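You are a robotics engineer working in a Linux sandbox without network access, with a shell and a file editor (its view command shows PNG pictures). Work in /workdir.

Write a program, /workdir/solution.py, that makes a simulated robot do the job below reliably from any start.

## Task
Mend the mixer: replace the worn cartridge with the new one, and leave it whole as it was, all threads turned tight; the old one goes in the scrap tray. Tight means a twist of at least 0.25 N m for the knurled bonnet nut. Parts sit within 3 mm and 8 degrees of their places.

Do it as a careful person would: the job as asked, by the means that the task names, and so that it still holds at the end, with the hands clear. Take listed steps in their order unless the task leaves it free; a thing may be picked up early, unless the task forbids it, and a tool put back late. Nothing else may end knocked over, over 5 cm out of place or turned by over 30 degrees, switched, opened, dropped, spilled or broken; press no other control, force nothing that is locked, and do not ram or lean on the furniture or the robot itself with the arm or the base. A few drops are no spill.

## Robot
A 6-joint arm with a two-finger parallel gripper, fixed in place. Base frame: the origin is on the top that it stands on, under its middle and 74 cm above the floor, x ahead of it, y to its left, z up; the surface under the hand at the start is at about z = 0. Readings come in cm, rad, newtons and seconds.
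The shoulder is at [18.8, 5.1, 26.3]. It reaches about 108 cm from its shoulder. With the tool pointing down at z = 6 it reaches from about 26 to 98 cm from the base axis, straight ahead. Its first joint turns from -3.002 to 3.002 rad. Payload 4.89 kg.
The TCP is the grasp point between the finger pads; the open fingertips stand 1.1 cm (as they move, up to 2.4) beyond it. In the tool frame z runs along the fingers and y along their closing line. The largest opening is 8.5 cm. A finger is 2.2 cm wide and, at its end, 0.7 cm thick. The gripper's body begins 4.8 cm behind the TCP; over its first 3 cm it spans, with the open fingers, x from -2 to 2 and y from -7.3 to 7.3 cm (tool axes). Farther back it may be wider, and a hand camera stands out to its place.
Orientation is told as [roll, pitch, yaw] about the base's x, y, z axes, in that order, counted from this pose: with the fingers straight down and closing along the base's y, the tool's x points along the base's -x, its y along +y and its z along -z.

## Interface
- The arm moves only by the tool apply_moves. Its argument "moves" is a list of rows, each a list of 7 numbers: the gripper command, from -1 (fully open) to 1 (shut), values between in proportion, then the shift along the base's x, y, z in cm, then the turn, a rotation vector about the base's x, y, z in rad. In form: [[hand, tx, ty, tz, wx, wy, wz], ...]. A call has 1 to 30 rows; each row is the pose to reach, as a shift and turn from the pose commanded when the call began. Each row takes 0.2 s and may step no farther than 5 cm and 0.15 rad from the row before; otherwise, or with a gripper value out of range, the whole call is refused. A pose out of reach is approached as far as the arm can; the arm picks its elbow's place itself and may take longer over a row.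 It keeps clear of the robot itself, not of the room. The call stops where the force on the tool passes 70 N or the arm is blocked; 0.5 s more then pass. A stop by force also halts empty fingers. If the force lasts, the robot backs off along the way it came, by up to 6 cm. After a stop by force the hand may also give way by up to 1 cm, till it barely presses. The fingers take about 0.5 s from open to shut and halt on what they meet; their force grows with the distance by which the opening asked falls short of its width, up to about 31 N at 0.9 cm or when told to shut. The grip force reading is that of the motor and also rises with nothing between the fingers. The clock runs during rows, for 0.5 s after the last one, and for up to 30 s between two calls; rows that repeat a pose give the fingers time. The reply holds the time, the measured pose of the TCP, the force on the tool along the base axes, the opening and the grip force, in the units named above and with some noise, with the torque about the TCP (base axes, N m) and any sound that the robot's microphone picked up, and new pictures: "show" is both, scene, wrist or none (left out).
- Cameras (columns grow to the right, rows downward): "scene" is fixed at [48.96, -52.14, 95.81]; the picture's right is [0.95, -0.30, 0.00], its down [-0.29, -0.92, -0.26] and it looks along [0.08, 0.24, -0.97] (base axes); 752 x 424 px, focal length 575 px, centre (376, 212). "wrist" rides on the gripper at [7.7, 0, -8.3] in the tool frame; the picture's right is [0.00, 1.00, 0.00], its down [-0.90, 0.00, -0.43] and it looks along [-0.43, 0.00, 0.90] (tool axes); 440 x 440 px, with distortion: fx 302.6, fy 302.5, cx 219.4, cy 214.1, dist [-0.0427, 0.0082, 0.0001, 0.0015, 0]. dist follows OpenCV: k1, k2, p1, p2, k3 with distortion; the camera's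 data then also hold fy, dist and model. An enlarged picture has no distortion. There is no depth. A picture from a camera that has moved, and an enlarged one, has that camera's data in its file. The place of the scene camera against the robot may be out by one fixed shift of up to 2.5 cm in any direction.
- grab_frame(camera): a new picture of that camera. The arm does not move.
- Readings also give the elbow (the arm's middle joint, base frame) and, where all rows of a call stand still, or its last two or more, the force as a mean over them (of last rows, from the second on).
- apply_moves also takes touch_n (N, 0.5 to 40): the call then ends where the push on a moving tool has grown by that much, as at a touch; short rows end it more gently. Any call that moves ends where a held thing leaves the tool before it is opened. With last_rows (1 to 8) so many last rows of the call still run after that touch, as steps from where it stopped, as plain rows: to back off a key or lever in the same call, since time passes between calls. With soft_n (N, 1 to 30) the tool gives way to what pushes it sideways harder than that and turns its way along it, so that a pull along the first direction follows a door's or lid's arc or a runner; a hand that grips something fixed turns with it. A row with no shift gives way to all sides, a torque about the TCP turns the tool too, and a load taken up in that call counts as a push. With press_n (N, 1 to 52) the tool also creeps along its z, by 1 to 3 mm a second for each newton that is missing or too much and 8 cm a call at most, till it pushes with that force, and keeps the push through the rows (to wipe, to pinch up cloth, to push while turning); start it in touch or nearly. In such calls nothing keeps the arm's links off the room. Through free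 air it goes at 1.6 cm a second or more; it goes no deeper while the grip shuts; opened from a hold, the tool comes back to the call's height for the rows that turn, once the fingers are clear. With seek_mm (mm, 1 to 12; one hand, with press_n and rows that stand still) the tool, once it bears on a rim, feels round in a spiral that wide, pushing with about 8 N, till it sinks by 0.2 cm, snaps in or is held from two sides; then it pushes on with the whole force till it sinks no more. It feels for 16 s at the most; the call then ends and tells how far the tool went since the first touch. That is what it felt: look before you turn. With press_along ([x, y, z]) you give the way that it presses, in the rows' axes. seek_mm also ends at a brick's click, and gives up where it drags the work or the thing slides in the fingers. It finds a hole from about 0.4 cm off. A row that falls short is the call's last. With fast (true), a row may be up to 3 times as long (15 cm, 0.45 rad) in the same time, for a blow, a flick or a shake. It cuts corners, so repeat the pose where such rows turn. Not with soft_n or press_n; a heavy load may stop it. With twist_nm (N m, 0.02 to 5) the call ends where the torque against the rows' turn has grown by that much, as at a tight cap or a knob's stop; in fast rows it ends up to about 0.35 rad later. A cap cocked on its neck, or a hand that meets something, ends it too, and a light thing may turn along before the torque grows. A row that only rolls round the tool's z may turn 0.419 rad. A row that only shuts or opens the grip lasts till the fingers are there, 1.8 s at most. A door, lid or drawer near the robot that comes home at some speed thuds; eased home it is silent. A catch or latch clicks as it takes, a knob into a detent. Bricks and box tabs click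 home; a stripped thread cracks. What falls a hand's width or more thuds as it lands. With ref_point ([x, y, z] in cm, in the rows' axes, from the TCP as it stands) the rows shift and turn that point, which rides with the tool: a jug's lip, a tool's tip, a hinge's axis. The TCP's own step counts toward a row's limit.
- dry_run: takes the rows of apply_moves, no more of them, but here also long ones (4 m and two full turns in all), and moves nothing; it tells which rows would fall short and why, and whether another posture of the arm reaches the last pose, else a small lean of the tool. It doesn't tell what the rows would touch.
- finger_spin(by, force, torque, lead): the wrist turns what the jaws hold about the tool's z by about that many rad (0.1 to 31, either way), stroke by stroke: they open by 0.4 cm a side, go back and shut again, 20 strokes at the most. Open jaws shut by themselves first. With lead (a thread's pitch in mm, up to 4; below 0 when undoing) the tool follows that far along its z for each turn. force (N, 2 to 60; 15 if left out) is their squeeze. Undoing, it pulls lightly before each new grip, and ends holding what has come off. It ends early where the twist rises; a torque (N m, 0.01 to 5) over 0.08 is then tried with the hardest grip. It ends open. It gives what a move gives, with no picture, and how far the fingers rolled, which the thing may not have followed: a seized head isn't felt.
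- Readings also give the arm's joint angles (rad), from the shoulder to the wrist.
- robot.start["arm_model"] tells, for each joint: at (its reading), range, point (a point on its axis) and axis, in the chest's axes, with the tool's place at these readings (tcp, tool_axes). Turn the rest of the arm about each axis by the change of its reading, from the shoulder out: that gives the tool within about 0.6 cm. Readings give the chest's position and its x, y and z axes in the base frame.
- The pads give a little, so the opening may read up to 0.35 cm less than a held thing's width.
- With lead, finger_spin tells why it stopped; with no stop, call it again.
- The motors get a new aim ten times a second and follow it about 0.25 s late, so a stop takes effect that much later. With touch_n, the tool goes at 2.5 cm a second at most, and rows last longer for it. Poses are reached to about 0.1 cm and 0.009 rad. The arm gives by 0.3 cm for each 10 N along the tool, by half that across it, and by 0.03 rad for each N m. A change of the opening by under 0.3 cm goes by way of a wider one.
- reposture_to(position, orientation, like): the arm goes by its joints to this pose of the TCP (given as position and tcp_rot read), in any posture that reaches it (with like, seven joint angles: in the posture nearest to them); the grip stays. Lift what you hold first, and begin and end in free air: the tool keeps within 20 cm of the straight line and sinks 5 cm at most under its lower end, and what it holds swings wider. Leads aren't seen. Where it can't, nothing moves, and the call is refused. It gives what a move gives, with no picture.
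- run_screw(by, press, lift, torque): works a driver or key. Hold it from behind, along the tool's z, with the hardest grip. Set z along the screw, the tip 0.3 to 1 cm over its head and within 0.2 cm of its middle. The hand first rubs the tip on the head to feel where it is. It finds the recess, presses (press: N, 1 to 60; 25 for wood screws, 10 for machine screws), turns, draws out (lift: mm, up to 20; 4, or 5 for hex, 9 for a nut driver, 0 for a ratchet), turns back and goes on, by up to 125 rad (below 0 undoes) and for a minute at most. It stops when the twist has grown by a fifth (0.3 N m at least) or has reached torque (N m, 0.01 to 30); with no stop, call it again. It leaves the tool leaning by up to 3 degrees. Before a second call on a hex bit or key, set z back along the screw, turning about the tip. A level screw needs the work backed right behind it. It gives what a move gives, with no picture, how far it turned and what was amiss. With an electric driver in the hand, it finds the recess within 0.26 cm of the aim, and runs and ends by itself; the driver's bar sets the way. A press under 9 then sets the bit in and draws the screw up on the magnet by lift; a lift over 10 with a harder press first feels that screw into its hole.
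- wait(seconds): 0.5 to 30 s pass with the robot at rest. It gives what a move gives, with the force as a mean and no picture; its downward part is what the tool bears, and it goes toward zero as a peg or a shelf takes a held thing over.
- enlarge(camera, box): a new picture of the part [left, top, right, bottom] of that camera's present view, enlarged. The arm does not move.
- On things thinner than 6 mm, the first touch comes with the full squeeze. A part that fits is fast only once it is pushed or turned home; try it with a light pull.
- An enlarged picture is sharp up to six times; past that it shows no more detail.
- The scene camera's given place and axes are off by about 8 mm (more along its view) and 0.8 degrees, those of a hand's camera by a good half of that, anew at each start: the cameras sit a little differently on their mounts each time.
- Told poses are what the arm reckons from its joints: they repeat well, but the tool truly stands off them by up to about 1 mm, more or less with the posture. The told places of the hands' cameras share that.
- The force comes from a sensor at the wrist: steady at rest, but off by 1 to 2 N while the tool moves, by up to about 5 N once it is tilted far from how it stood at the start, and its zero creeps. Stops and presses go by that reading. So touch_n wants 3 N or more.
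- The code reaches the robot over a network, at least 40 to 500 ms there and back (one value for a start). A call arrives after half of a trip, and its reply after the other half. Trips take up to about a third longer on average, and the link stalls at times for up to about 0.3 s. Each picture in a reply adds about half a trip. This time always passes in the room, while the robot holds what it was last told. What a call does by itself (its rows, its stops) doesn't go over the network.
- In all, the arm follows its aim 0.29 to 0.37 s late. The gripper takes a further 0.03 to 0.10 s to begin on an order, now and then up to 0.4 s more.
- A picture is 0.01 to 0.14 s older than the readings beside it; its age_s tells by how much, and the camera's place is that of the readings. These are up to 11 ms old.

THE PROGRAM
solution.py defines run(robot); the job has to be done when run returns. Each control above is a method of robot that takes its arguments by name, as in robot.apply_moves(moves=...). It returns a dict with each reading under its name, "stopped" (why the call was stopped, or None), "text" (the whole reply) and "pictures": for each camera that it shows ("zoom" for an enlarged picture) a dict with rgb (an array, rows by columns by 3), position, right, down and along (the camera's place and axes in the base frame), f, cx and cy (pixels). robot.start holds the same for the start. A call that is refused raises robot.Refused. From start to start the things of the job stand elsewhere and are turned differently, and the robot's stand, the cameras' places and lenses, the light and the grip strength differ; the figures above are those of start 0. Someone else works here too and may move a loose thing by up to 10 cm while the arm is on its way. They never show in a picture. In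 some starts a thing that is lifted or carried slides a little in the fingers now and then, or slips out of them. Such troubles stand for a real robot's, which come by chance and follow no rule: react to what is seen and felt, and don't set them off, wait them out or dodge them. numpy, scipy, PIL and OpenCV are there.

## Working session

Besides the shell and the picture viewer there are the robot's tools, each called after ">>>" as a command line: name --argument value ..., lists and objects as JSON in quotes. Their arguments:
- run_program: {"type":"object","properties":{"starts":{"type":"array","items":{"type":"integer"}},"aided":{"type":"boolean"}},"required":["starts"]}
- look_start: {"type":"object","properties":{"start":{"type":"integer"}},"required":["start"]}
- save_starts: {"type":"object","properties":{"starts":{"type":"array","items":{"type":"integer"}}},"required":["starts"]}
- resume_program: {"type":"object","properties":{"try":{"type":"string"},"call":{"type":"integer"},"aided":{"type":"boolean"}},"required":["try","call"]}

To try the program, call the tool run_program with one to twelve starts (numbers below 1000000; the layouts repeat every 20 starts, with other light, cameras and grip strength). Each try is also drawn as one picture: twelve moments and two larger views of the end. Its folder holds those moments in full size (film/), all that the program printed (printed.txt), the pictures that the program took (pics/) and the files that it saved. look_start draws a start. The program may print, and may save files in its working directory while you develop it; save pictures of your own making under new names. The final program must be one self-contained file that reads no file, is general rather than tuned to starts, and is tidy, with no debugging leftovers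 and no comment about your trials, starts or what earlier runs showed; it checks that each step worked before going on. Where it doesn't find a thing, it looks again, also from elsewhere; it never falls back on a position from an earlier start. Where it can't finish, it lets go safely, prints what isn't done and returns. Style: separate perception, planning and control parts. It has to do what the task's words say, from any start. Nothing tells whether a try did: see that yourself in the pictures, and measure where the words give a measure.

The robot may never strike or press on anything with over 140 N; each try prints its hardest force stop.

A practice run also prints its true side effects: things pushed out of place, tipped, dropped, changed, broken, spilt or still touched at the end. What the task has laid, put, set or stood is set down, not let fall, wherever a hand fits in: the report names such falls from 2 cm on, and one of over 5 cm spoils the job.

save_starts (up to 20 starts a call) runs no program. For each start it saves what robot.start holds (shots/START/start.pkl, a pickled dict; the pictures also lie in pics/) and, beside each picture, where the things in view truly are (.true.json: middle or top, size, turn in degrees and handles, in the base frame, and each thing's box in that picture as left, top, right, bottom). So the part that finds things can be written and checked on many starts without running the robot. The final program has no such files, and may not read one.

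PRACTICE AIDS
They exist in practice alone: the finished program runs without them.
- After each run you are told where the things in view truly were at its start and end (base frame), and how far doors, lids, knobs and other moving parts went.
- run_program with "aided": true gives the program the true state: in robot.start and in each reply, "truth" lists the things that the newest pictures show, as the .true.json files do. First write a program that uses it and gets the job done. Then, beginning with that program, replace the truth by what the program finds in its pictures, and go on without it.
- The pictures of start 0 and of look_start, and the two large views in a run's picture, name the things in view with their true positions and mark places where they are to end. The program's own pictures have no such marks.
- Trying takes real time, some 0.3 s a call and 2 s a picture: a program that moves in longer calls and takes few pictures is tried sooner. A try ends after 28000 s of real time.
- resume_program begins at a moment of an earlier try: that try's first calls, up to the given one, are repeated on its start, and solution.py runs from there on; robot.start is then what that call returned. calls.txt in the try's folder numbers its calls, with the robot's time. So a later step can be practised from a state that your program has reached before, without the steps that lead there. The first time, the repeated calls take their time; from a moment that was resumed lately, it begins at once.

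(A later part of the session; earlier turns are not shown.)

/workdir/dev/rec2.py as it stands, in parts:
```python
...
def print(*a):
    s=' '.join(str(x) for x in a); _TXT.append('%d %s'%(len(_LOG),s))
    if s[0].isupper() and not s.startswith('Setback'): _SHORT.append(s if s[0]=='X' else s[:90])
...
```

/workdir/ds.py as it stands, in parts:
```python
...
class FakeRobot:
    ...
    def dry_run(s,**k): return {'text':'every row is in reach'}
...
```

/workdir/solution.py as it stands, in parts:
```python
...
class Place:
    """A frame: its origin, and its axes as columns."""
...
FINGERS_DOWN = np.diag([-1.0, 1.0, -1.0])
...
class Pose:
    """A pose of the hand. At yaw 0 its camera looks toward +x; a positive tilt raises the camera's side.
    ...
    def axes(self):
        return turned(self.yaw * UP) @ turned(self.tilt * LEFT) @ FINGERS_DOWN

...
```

>>> run_program --starts '[312,313,314,315,316,317,318,319,320,321,322,323]' --aided false

```text
start 312: the program ran to its end; ended at 616 s after 325 calls; force stops 0; side effects: none; picture: runs/051_start312/film.png
truly, at the start (base frame, cm): new cartridge middle [59.5, -32.3, 3.3], turned -131.0 degrees; chrome dome middle [47.9, -24.2, 10.0], turned 10.0 degrees; mixer lever middle [48.5, -27.4, 12.8], turned 10.0 degrees; scrap tray top [69.5, -38.7, 0.4], turned -45.0 degrees; mixer leaflet middle [77.4, -16.5, 13.3], turned -45.0 degrees
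truly, at the end (base frame, cm): chrome dome middle [47.9, -24.2, 10.0], turned 10.0 degrees; mixer lever middle [48.5, -27.4, 12.8], turned 10.0 degrees; worn cartridge middle [69.5, -38.7, 3.7], turned 3.0 degrees; scrap tray top [69.5, -38.7, 0.4], turned -45.0 degrees; mixer leaflet middle [77.4, -16.5, 13.3], turned -45.0 degrees; scrap tray middle [69.5, -38.7, 1.3], turned -45.0 degrees
The mixer is mended.

start 313: the program ran to its end; ended at 653 s after 364 calls; force stops 0; side effects: none; picture: runs/051_start313/film.png
truly, at the start (base frame, cm): new cartridge middle [55.7, -8.9, 3.3], turned -35.0 degrees; chrome dome middle [40.9, -10.0, 10.0], turned 10.0 degrees; mixer lever middle [41.4, -13.2, 12.8], turned 10.0 degrees; scrap tray top [62.4, -24.5, 0.4], turned -45.0 degrees
truly, at the end (base frame, cm): chrome dome middle [40.9, -10.0, 10.0], turned 10.0 degrees; mixer lever middle [41.4, -13.2, 12.8], turned 9.0 degrees; worn cartridge middle [62.4, -24.6, 3.7], turned 10.0 degrees; scrap tray top [62.4, -24.5, 0.4], turned -45.0 degrees; mixer leaflet middle [65.7, 5.9, 13.3], turned -45.0 degrees; scrap tray middle [62.4, -24.5, 1.3], turned -45.0 degrees
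Setback with the dome: it slipped out of the fingers.
Setback with the dome: the fingers shut to 5.4 cm and not to 5.1 cm.
The mixer is mended.

start 314: the program ran to its end; ended at 1018 s after 450 calls; force stops 0; side effects: none; picture: runs/051_start314/film.png
truly, at the start (base frame, cm): new cartridge middle [64.1, -31.5, 3.3], turned 55.0 degrees; chrome dome middle [47.9, -31.3, 10.0], turned 10.0 degrees; mixer lever middle [48.5, -34.5, 12.8], turned 10.0 degrees; scrap tray top [53.3, -43.1, 0.4], turned -5.0 degrees; scrap tray middle [53.3, -43.1, 1.3], turned -5.0 degrees
truly, at the end (base frame, cm): chrome dome middle [47.9, -31.3, 10.0], turned 10.0 degrees; mixer lever middle [48.5, -34.4, 12.8], turned 11.0 degrees; worn cartridge middle [54.5, -43.7, 3.7], turned 40.0 degrees; scrap tray top [53.4, -43.1, 0.4], turned -5.0 degrees; scrap tray middle [53.4, -43.1, 1.3], turned -5.0 degrees; mixer leaflet middle [77.8, -19.4, 13.3], turned -49.0 degrees
Setback with the lever: it slipped out of the fingers.
Setback with the lever: it slipped out of the fingers.
The mixer is mended.

start 315: the program ran to its end; ended at 602 s after 339 calls; force stops 0; side effects: none; picture: runs/051_start315/film.png
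truly, at the start (base frame, cm): new cartridge middle [51.4, -30.2, 3.3], turned -30.0 degrees; chrome dome middle [40.9, -24.2, 10.0], turned 10.0 degrees; mixer lever middle [41.4, -27.4, 12.8], turned 10.0 degrees; scrap tray top [62.4, -38.7, 0.4], turned -45.0 degrees
truly, at the end (base frame, cm): chrome dome middle [40.9, -24.2, 10.0], turned 10.0 degrees; mixer lever middle [41.4, -27.4, 12.8], turned 10.0 degrees; worn cartridge middle [62.6, -38.7, 3.7], turned 160.0 degrees; scrap tray top [62.4, -38.7, 0.4], turned -45.0 degrees; mixer leaflet middle [68.2, -17.7, 13.3], turned -51.0 degrees; scrap tray middle [62.4, -38.7, 1.3], turned -45.0 degrees
The mixer is mended.

start 316: the program ran to its end; ended at 719 s after 403 calls; force stops 0; side effects: none; picture: runs/051_start316/film.png
truly, at the start (base frame, cm): new cartridge middle [61.8, -30.0, 3.3], turned -61.0 degrees; chrome dome middle [51.5, -20.6, 10.0], turned 10.0 degrees; mixer lever middle [52.0, -23.8, 12.8], turned 10.0 degrees; scrap tray top [73.0, -35.1, 0.4], turned -45.0 degrees
truly, at the end (base frame, cm): chrome dome middle [51.5, -20.6, 10.0], turned 10.0 degrees; mixer lever middle [52.1, -23.8, 12.8], turned 11.0 degrees; worn cartridge middle [73.0, -35.2, 3.7], turned 10.0 degrees; scrap tray top [73.0, -35.1, 0.4], turned -45.0 degrees; mixer leaflet middle [73.6, -4.9, 13.3], turned -57.0 degrees; scrap tray middle [73.0, -35.1, 1.3], turned -45.0 degrees
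Setback with the new cartridge: it slipped out of the fingers.
Setback with the new cartridge: it slipped out of the fingers.
Setback with the nut: the fingers shut to 3.2 cm and not to 4.6 cm.
The mixer is mended.

start 317: the program ran to its end; ended at 551 s after 322 calls; force stops 0; side effects: none; picture: runs/051_start317/film.png
truly, at the start (base frame, cm): new cartridge middle [51.6, -17.0, 3.3], turned -147.0 degrees; chrome dome middle [40.9, -24.2, 10.0], turned 10.0 degrees; mixer lever middle [41.4, -27.4, 12.8], turned 10.0 degrees; scrap tray top [59.9, -31.9, 0.4], turned 90.0 degrees
truly, at the end (base frame, cm): chrome dome middle [40.9, -24.2, 10.0], turned 10.0 degrees; mixer lever middle [41.4, -27.4, 12.8], turned 10.0 degrees; worn cartridge middle [60.1, -31.6, 3.7], turned 10.0 degrees; scrap tray top [59.9, -31.9, 0.4], turned 90.0 degrees; scrap tray middle [59.9, -31.9, 1.3], turned 90.0 degrees; mixer leaflet middle [65.9, -6.1, 13.3], turned -42.0 degrees
The mixer is mended.

start 318: the program ran to its end; ended at 678 s after 368 calls; force stops 0; side effects: none; picture: runs/051_start318/film.png
truly, at the start (base frame, cm): new cartridge middle [69.4, -14.5, 3.3], turned -162.0 degrees; chrome dome middle [55.0, -17.1, 10.0], turned 10.0 degrees; mixer lever middle [55.6, -20.3, 12.8], turned 10.0 degrees; scrap tray top [76.6, -31.6, 0.4], turned -45.0 degrees
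truly, at the end (base frame, cm): chrome dome middle [55.0, -17.1, 10.0], turned 9.0 degrees; mixer lever middle [55.6, -20.3, 12.8], turned 10.0 degrees; worn cartridge middle [76.5, -31.6, 3.7], turned 10.0 degrees; scrap tray top [76.6, -31.6, 0.4], turned -45.0 degrees; mixer leaflet middle [86.3, -6.5, 13.3], turned -43.0 degrees; scrap tray middle [76.6, -31.6, 1.3], turned -45.0 degrees
Setback with the dome: it slipped out of the fingers.
Setback with the dome: it slipped out of the fingers.
The mixer is mended.

start 319: the program ran to its end; ended at 573 s after 329 calls; force stops 0; side effects: none; picture: runs/051_start319/film.png
truly, at the start (base frame, cm): new cartridge middle [55.5, -38.7, 3.3], turned -4.0 degrees; chrome dome middle [40.9, -24.2, 10.0], turned 10.0 degrees; mixer lever middle [41.4, -27.4, 12.8], turned 10.0 degrees; scrap tray top [63.9, -32.5, 0.4], turned -59.0 degrees; scrap tray middle [63.9, -32.5, 1.3], turned -59.0 degrees
truly, at the end (base frame, cm): chrome dome middle [40.9, -24.2, 10.0], turned 9.0 degrees; mixer lever middle [41.4, -27.4, 12.8], turned 9.0 degrees; worn cartridge middle [64.2, -32.7, 3.7], turned 130.0 degrees; scrap tray top [63.9, -32.5, 0.4], turned -59.0 degrees; scrap tray middle [63.9, -32.5, 1.3], turned -59.0 degrees; mixer leaflet middle [72.7, -15.5, 13.3], turned -41.0 degrees
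The mixer is mended.

start 320: the program ran to its end; ended at 652 s after 343 calls; force stops 0; side effects: none; picture: runs/051_start320/film.png
truly, at the start (base frame, cm): new cartridge middle [48.1, -21.9, 3.3], turned -80.0 degrees; chrome dome middle [55.0, -31.3, 10.0], turned 10.0 degrees; mixer lever middle [55.6, -34.5, 12.8], turned 10.0 degrees; scrap tray top [75.0, -40.5, 0.4], turned 24.0 degrees
truly, at the end (base frame, cm): chrome dome middle [55.0, -31.3, 10.0], turned 10.0 degrees; mixer lever middle [55.6, -34.5, 12.8], turned 10.0 degrees; worn cartridge middle [75.1, -40.5, 3.7], turned 10.0 degrees; scrap tray top [75.0, -40.5, 0.4], turned 24.0 degrees; mixer leaflet middle [77.5, -11.5, 13.3], turned -46.0 degrees; scrap tray middle [75.0, -40.5, 1.3], turned 24.0 degrees
Setback with the nut: the fingers shut to 3.2 cm and not to 4.6 cm.
The mixer is mended.

start 321: the program ran to its end; ended at 593 s after 329 calls; force stops 0; side effects: none; picture: runs/051_start321/film.png
truly, at the start (base frame, cm): new cartridge middle [23.0, -72.1, 3.3], turned 137.0 degrees; chrome dome middle [26.8, -51.0, 10.0], turned -35.0 degrees; mixer lever middle [24.9, -53.7, 12.8], turned -35.0 degrees; scrap tray top [31.8, -76.5, 0.4], turned -90.0 degrees
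truly, at the end (base frame, cm): chrome dome middle [26.8, -51.0, 10.0], turned -35.0 degrees; mixer lever middle [24.9, -53.6, 12.8], turned -36.0 degrees; worn cartridge middle [31.8, -76.5, 3.7], turned -5.0 degrees; scrap tray top [31.8, -76.5, 0.4], turned -90.0 degrees; mixer leaflet middle [53.5, -60.5, 13.3], turned -104.0 degrees; scrap tray middle [31.8, -76.5, 1.3], turned -90.0 degrees
The mixer is mended.

start 322: the program ran to its end; ended at 693 s after 384 calls; force stops 0; side effects: none; picture: runs/051_start322/film.png
truly, at the start (base frame, cm): new cartridge middle [53.2, -23.6, 3.3], turned -84.0 degrees; chrome dome middle [44.4, -13.6, 10.0], turned 10.0 degrees; mixer lever middle [45.0, -16.8, 12.8], turned 10.0 degrees; scrap tray top [67.8, -23.3, 0.4], turned 139.0 degrees; mixer leaflet middle [66.0, 4.9, 13.3], turned -39.0 degrees; fill valve leaflet middle [33.7, 36.5, 13.3], turned -45.0 degrees
truly, at the end (base frame, cm): chrome dome middle [44.4, -13.6, 10.0], turned 10.0 degrees; mixer lever middle [44.9, -16.8, 12.8], turned 10.0 degrees; worn cartridge middle [67.9, -23.4, 2.3], turned -133.0 degrees; scrap tray top [67.8, -23.3, 0.4], turned 139.0 degrees; mixer leaflet middle [66.0, 4.9, 13.3], turned -39.0 degrees; scrap tray middle [67.8, -23.3, 1.3], turned 139.0 degrees
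Setback with the worn cartridge: it slipped out of the fingers.
Setback with the nut: the fingers met something on their way down.
The mixer is mended.

start 323: the program ran to its end; ended at 408 s after 344 calls; force stops 0; side effects: none; picture: runs/051_start323/film.png
truly, at the start (base frame, cm): new cartridge middle [10.0, -31.3, 3.3], turned -26.0 degrees; chrome dome middle [26.8, -36.0, 10.0], turned -35.0 degrees; mixer lever middle [24.9, -38.7, 12.8], turned -35.0 degrees; scrap tray top [38.4, -39.4, 0.4], turned 81.0 degrees; scrap tray middle [38.4, -39.4, 1.3], turned 81.0 degrees; mixer leaflet middle [57.0, -50.6, 13.3], turned -89.0 degrees
truly, at the end (base frame, cm): new cartridge middle [12.2, -24.0, 3.3], turned -28.0 degrees; knurled bonnet nut middle [11.4, -45.5, 0.8], turned 45.0 degrees; chrome dome middle [27.8, -50.5, 1.2], turned -95.0 degrees; mixer lever middle [37.9, -23.6, 1.3], turned -5.0 degrees; worn cartridge middle [38.3, -39.6, 3.7], turned 55.0 degrees; scrap tray top [38.4, -39.4, 0.4], turned 81.0 degrees; scrap tray middle [38.4, -39.4, 1.3], turned 81.0 degrees; mixer leaflet middle [57.0, -50.6, 13.3], turned -89.0 degrees
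Setback with the dome: it slipped out of the fingers.
Setback with the new cartridge: the fingers shut to 0.0 cm and not to 0.9 cm.
Stopped, since the new cartridge lies where the hand cannot get at it. Not done: fit the new cartridge; tighten the bonnet nut; fit the dome; fit the lever.
```

View /workdir/runs/051_start323/film.png

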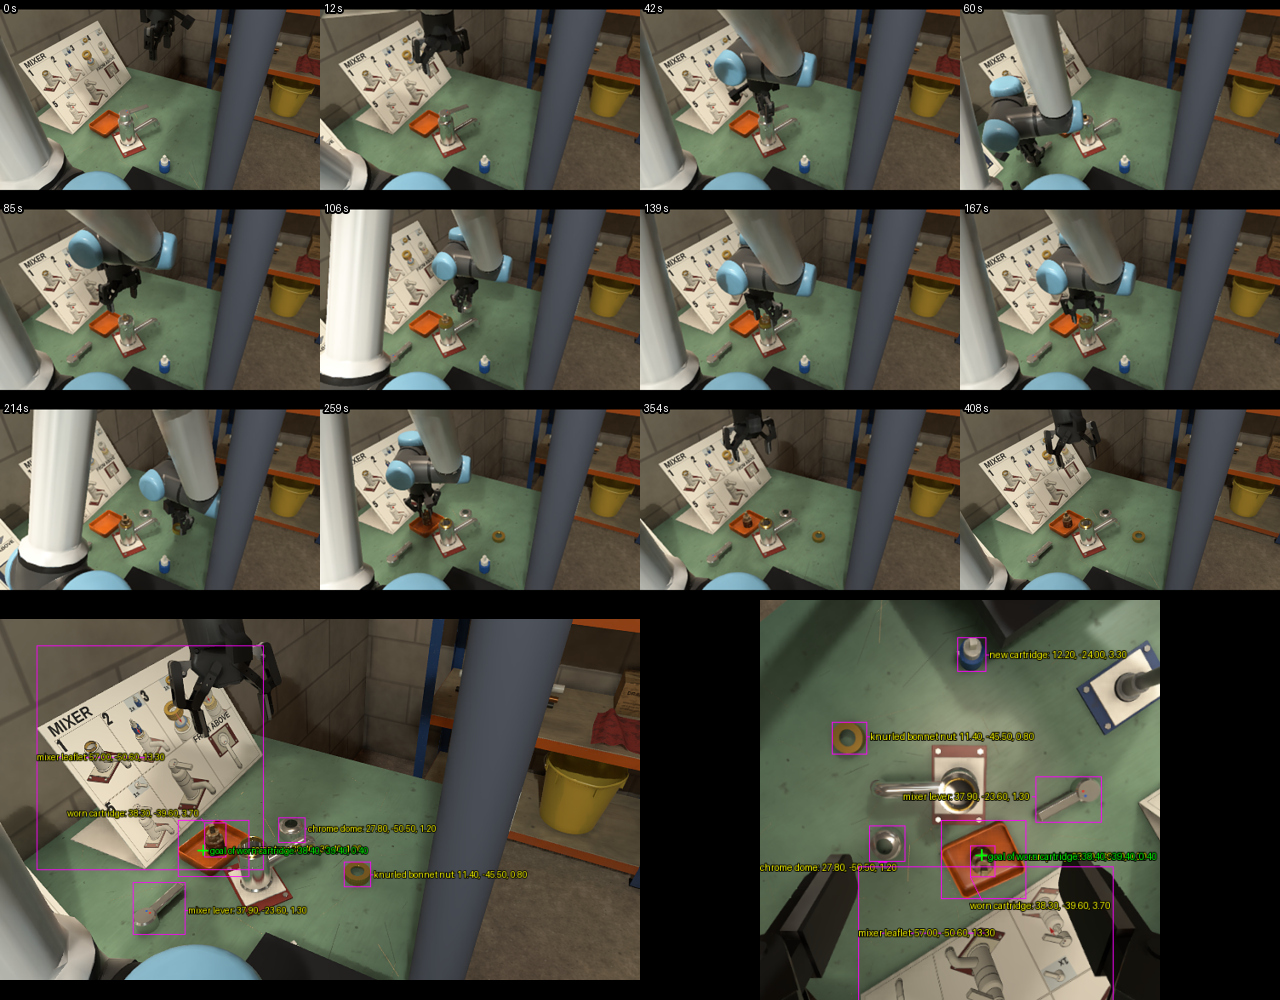

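```bash
cd /workdir; awk '{k=$4; if(k!=p){if(p!="")printf "%s-%s:%s ",a,b,p; a=$1; p=k} b=$1} END{print a"-"b":"p}' runs/051_start323/calls.txt | tr ' ' '\n' | tail -62 | tr '\n' ' '; ls runs/051_start323/pics | grep png | tail -24 | tr '\n' ' '
```

```text
148-149:apply_moves 150-150:enlarge 151-156:apply_moves 157-157:grab_frame 158-159:dry_run 160-160:apply_moves 161-161:enlarge 162-162:apply_moves 163-163:enlarge 164-165:dry_run 166-167:apply_moves 168-168:enlarge 169-170:apply_moves 171-171:enlarge 172-173:dry_run 174-181:apply_moves 182-183:dry_run 184-184:apply_moves 185-185:enlarge 186-186:apply_moves 187-187:enlarge 188-188:apply_moves 189-189:grab_frame 190-190:apply_moves 191-191:grab_frame 192-192:apply_moves 193-193:grab_frame 194-194:apply_moves 195-195:grab_frame 196-197:dry_run 198-198:apply_moves 199-199:enlarge 200-200:apply_moves 201-201:enlarge 202-259:dry_run 260-260:apply_moves 261-261:dry_run 262-262:apply_moves 263-263:grab_frame 264-264:apply_moves 265-265:dry_run 266-266:apply_moves 267-267:grab_frame 268-268:apply_moves 269-269:dry_run 270-270:apply_moves 271-271:grab_frame 272-272:apply_moves 273-273:dry_run 274-274:apply_moves 275-275:grab_frame 276-276:apply_moves 277-277:dry_run 278-278:apply_moves 279-279:grab_frame 280-280:apply_moves 281-281:dry_run 282-282:apply_moves 283-283:grab_frame 284-284:apply_moves 285-342:dry_run 343-344:apply_moves 152_zoom.png 170_zoom.png 174_wrist.png 175_zoom.png 179_zoom.png 187_wrist.png 191_zoom.png 193_zoom.png 199_zoom.png 202_zoom.png 217_zoom.png 219_zoom.png 222_wrist.png 224_wrist.png 226_wrist.png 228_wrist.png 233_zoom.png 235_zoom.png 298_wrist.png 302_wrist.png 306_wrist.png 310_wrist.png 314_wrist.png 319_wrist.png 
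```

```bash
cd /workdir && cat > dev/probe.py <<'EOF'


def run(robot):
    w=robot.wait(seconds=0.5); print(w['position'],w['tcp_rot'],w['joint angles'],'arm_model' in robot.start)
    H=Place(np.array(w['position']),Rotation.from_euler('xyz',w['tcp_rot']).as_matrix()@FINGERS_DOWN)
    def row(p): return [-1.0,*map(float,p.point-H.origin),*map(float,Rotation.from_matrix(p.axes@H.axes.T).as_rotvec())]
    for yaw in np.radians([-118,-28,62,152]):
        for tilt in (0.0,):
            ps=[Pose(np.array([12.2,-24.0,z]),yaw,tilt) for z in (18.5,6.5,12.3,18,21,24,27,30,33)]
            print(round(math.degrees(yaw)),robot.dry_run(moves=[row(p) for p in ps])['text'][:200])
EOF
cat src/[a-g]_*.py dev/probe.py | grep -v '#DEV' > solution.py
```

```text
(no output)
```

>>> resume_program --try "runs/051_start323" --call 201 --aided true

```text
start 323: the program ran to its end; ended at 360 s after 5 calls; force stops 0; side effects: none; picture: runs/052_start323/film.png
truly, at the start (base frame, cm): new cartridge middle [10.0, -31.3, 3.3], turned -26.0 degrees; chrome dome middle [26.8, -36.0, 10.0], turned -35.0 degrees; mixer lever middle [24.9, -38.7, 12.8], turned -35.0 degrees; scrap tray top [38.4, -39.4, 0.4], turned 81.0 degrees; scrap tray middle [38.4, -39.4, 1.3], turned 81.0 degrees; mixer leaflet middle [57.0, -50.6, 13.3], turned -89.0 degrees
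truly, at the end (base frame, cm): new cartridge middle [12.2, -24.0, 3.3], turned -28.0 degrees; knurled bonnet nut middle [11.4, -45.5, 0.8], turned 45.0 degrees; chrome dome middle [27.8, -50.5, 1.2], turned -95.0 degrees
[12.26, -23.88, 18.55] [0.005, -0.003, -2.161] [-1.894, -0.597, 0.0, 2.667, 2.073, 1.566, 0.267] True
-118 would fall short: row 2, 3 (row 2: the arm would meet the robot's body; short by 6.4 cm and 0.0 rad; another posture of the arm reaches the last pose)
-28 would fall short: row 2, 3 (row 2: the arm would meet the robot's body; short by 6.4 cm and 0.0 rad; another posture of the arm reaches the last pose)
62 would fall short: row 1, 2, 3, 4, 5, 6, 7, 8, 9 (row 1: joint 6 at its end (1 is at the shoulder); short by 0.1 cm and 0.227 rad; another posture of the arm reaches the last pose)
152 would fall short: row 2, 3 (row 2: the arm would meet the robot's body; short by 6.5 cm and 0.0 rad; another posture of the arm reaches the last pose)
```

```bash
cd /workdir && cp v/final_051.py solution.py; cat $(ls -d runs/052* | tail -1)/printed.txt
```

```text
[12.26, -23.88, 18.55] [0.005, -0.003, -2.161] [-1.894, -0.597, 0.0, 2.667, 2.073, 1.566, 0.267] True
-118 would fall short: row 2, 3 (row 2: the arm would meet the robot's body; short by 6.4 cm and 0.0 rad; another posture of the arm reaches the last pose)
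-28 would fall short: row 2, 3 (row 2: the arm would meet the robot's body; short by 6.4 cm and 0.0 rad; another posture of the arm reaches the last pose)
62 would fall short: row 1, 2, 3, 4, 5, 6, 7, 8, 9 (row 1: joint 6 at its end (1 is at the shoulder); short by 0.1 cm and 0.227 rad; another posture of the arm reaches the last pose)
152 would fall short: row 2, 3 (row 2: the arm would meet the robot's body; short by 6.5 cm and 0.0 rad; another posture of the arm reaches the last pose)
```

```bash
cd /workdir && cmp solution.py v/final_051.py && echo same; wc -l solution.py; ls; cat build.sh; ls runs | tail -20
```

```text
same
2037 solution.py
build.sh
ck.py
cov.py
dev
ds.py
ed.py
lg.py
mkres.py
mont.py
pics
runs
shots
solution.py
src
start0
t.py
tcal.py
tdim.py
te.py
te2.py
th.py
thand.py
tl.py
tm.py
tp.py
tplate.py
tr.sh
tr2.py
trest.py
tsp.py
v
#!/bin/bash
# build.sh dev [extra] | final
cd /workdir
if [ "$1" = final ]; then cat src/[a-g]_*.py | grep -v '#DEV' > solution.py
else cat src/[a-g]_*.py $2 dev/rec2.py > solution.py; fi
python -m py_compile solution.py && wc -l solution.py; rm -rf __pycache__
050_start185
050_start186
050_start187
050_start188
050_start189
050_start190
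050_start191
051_start312
051_start313
051_start314
051_start315
051_start316
051_start317
051_start318
051_start319
051_start320
051_start321
051_start322
051_start323
052_start323
```

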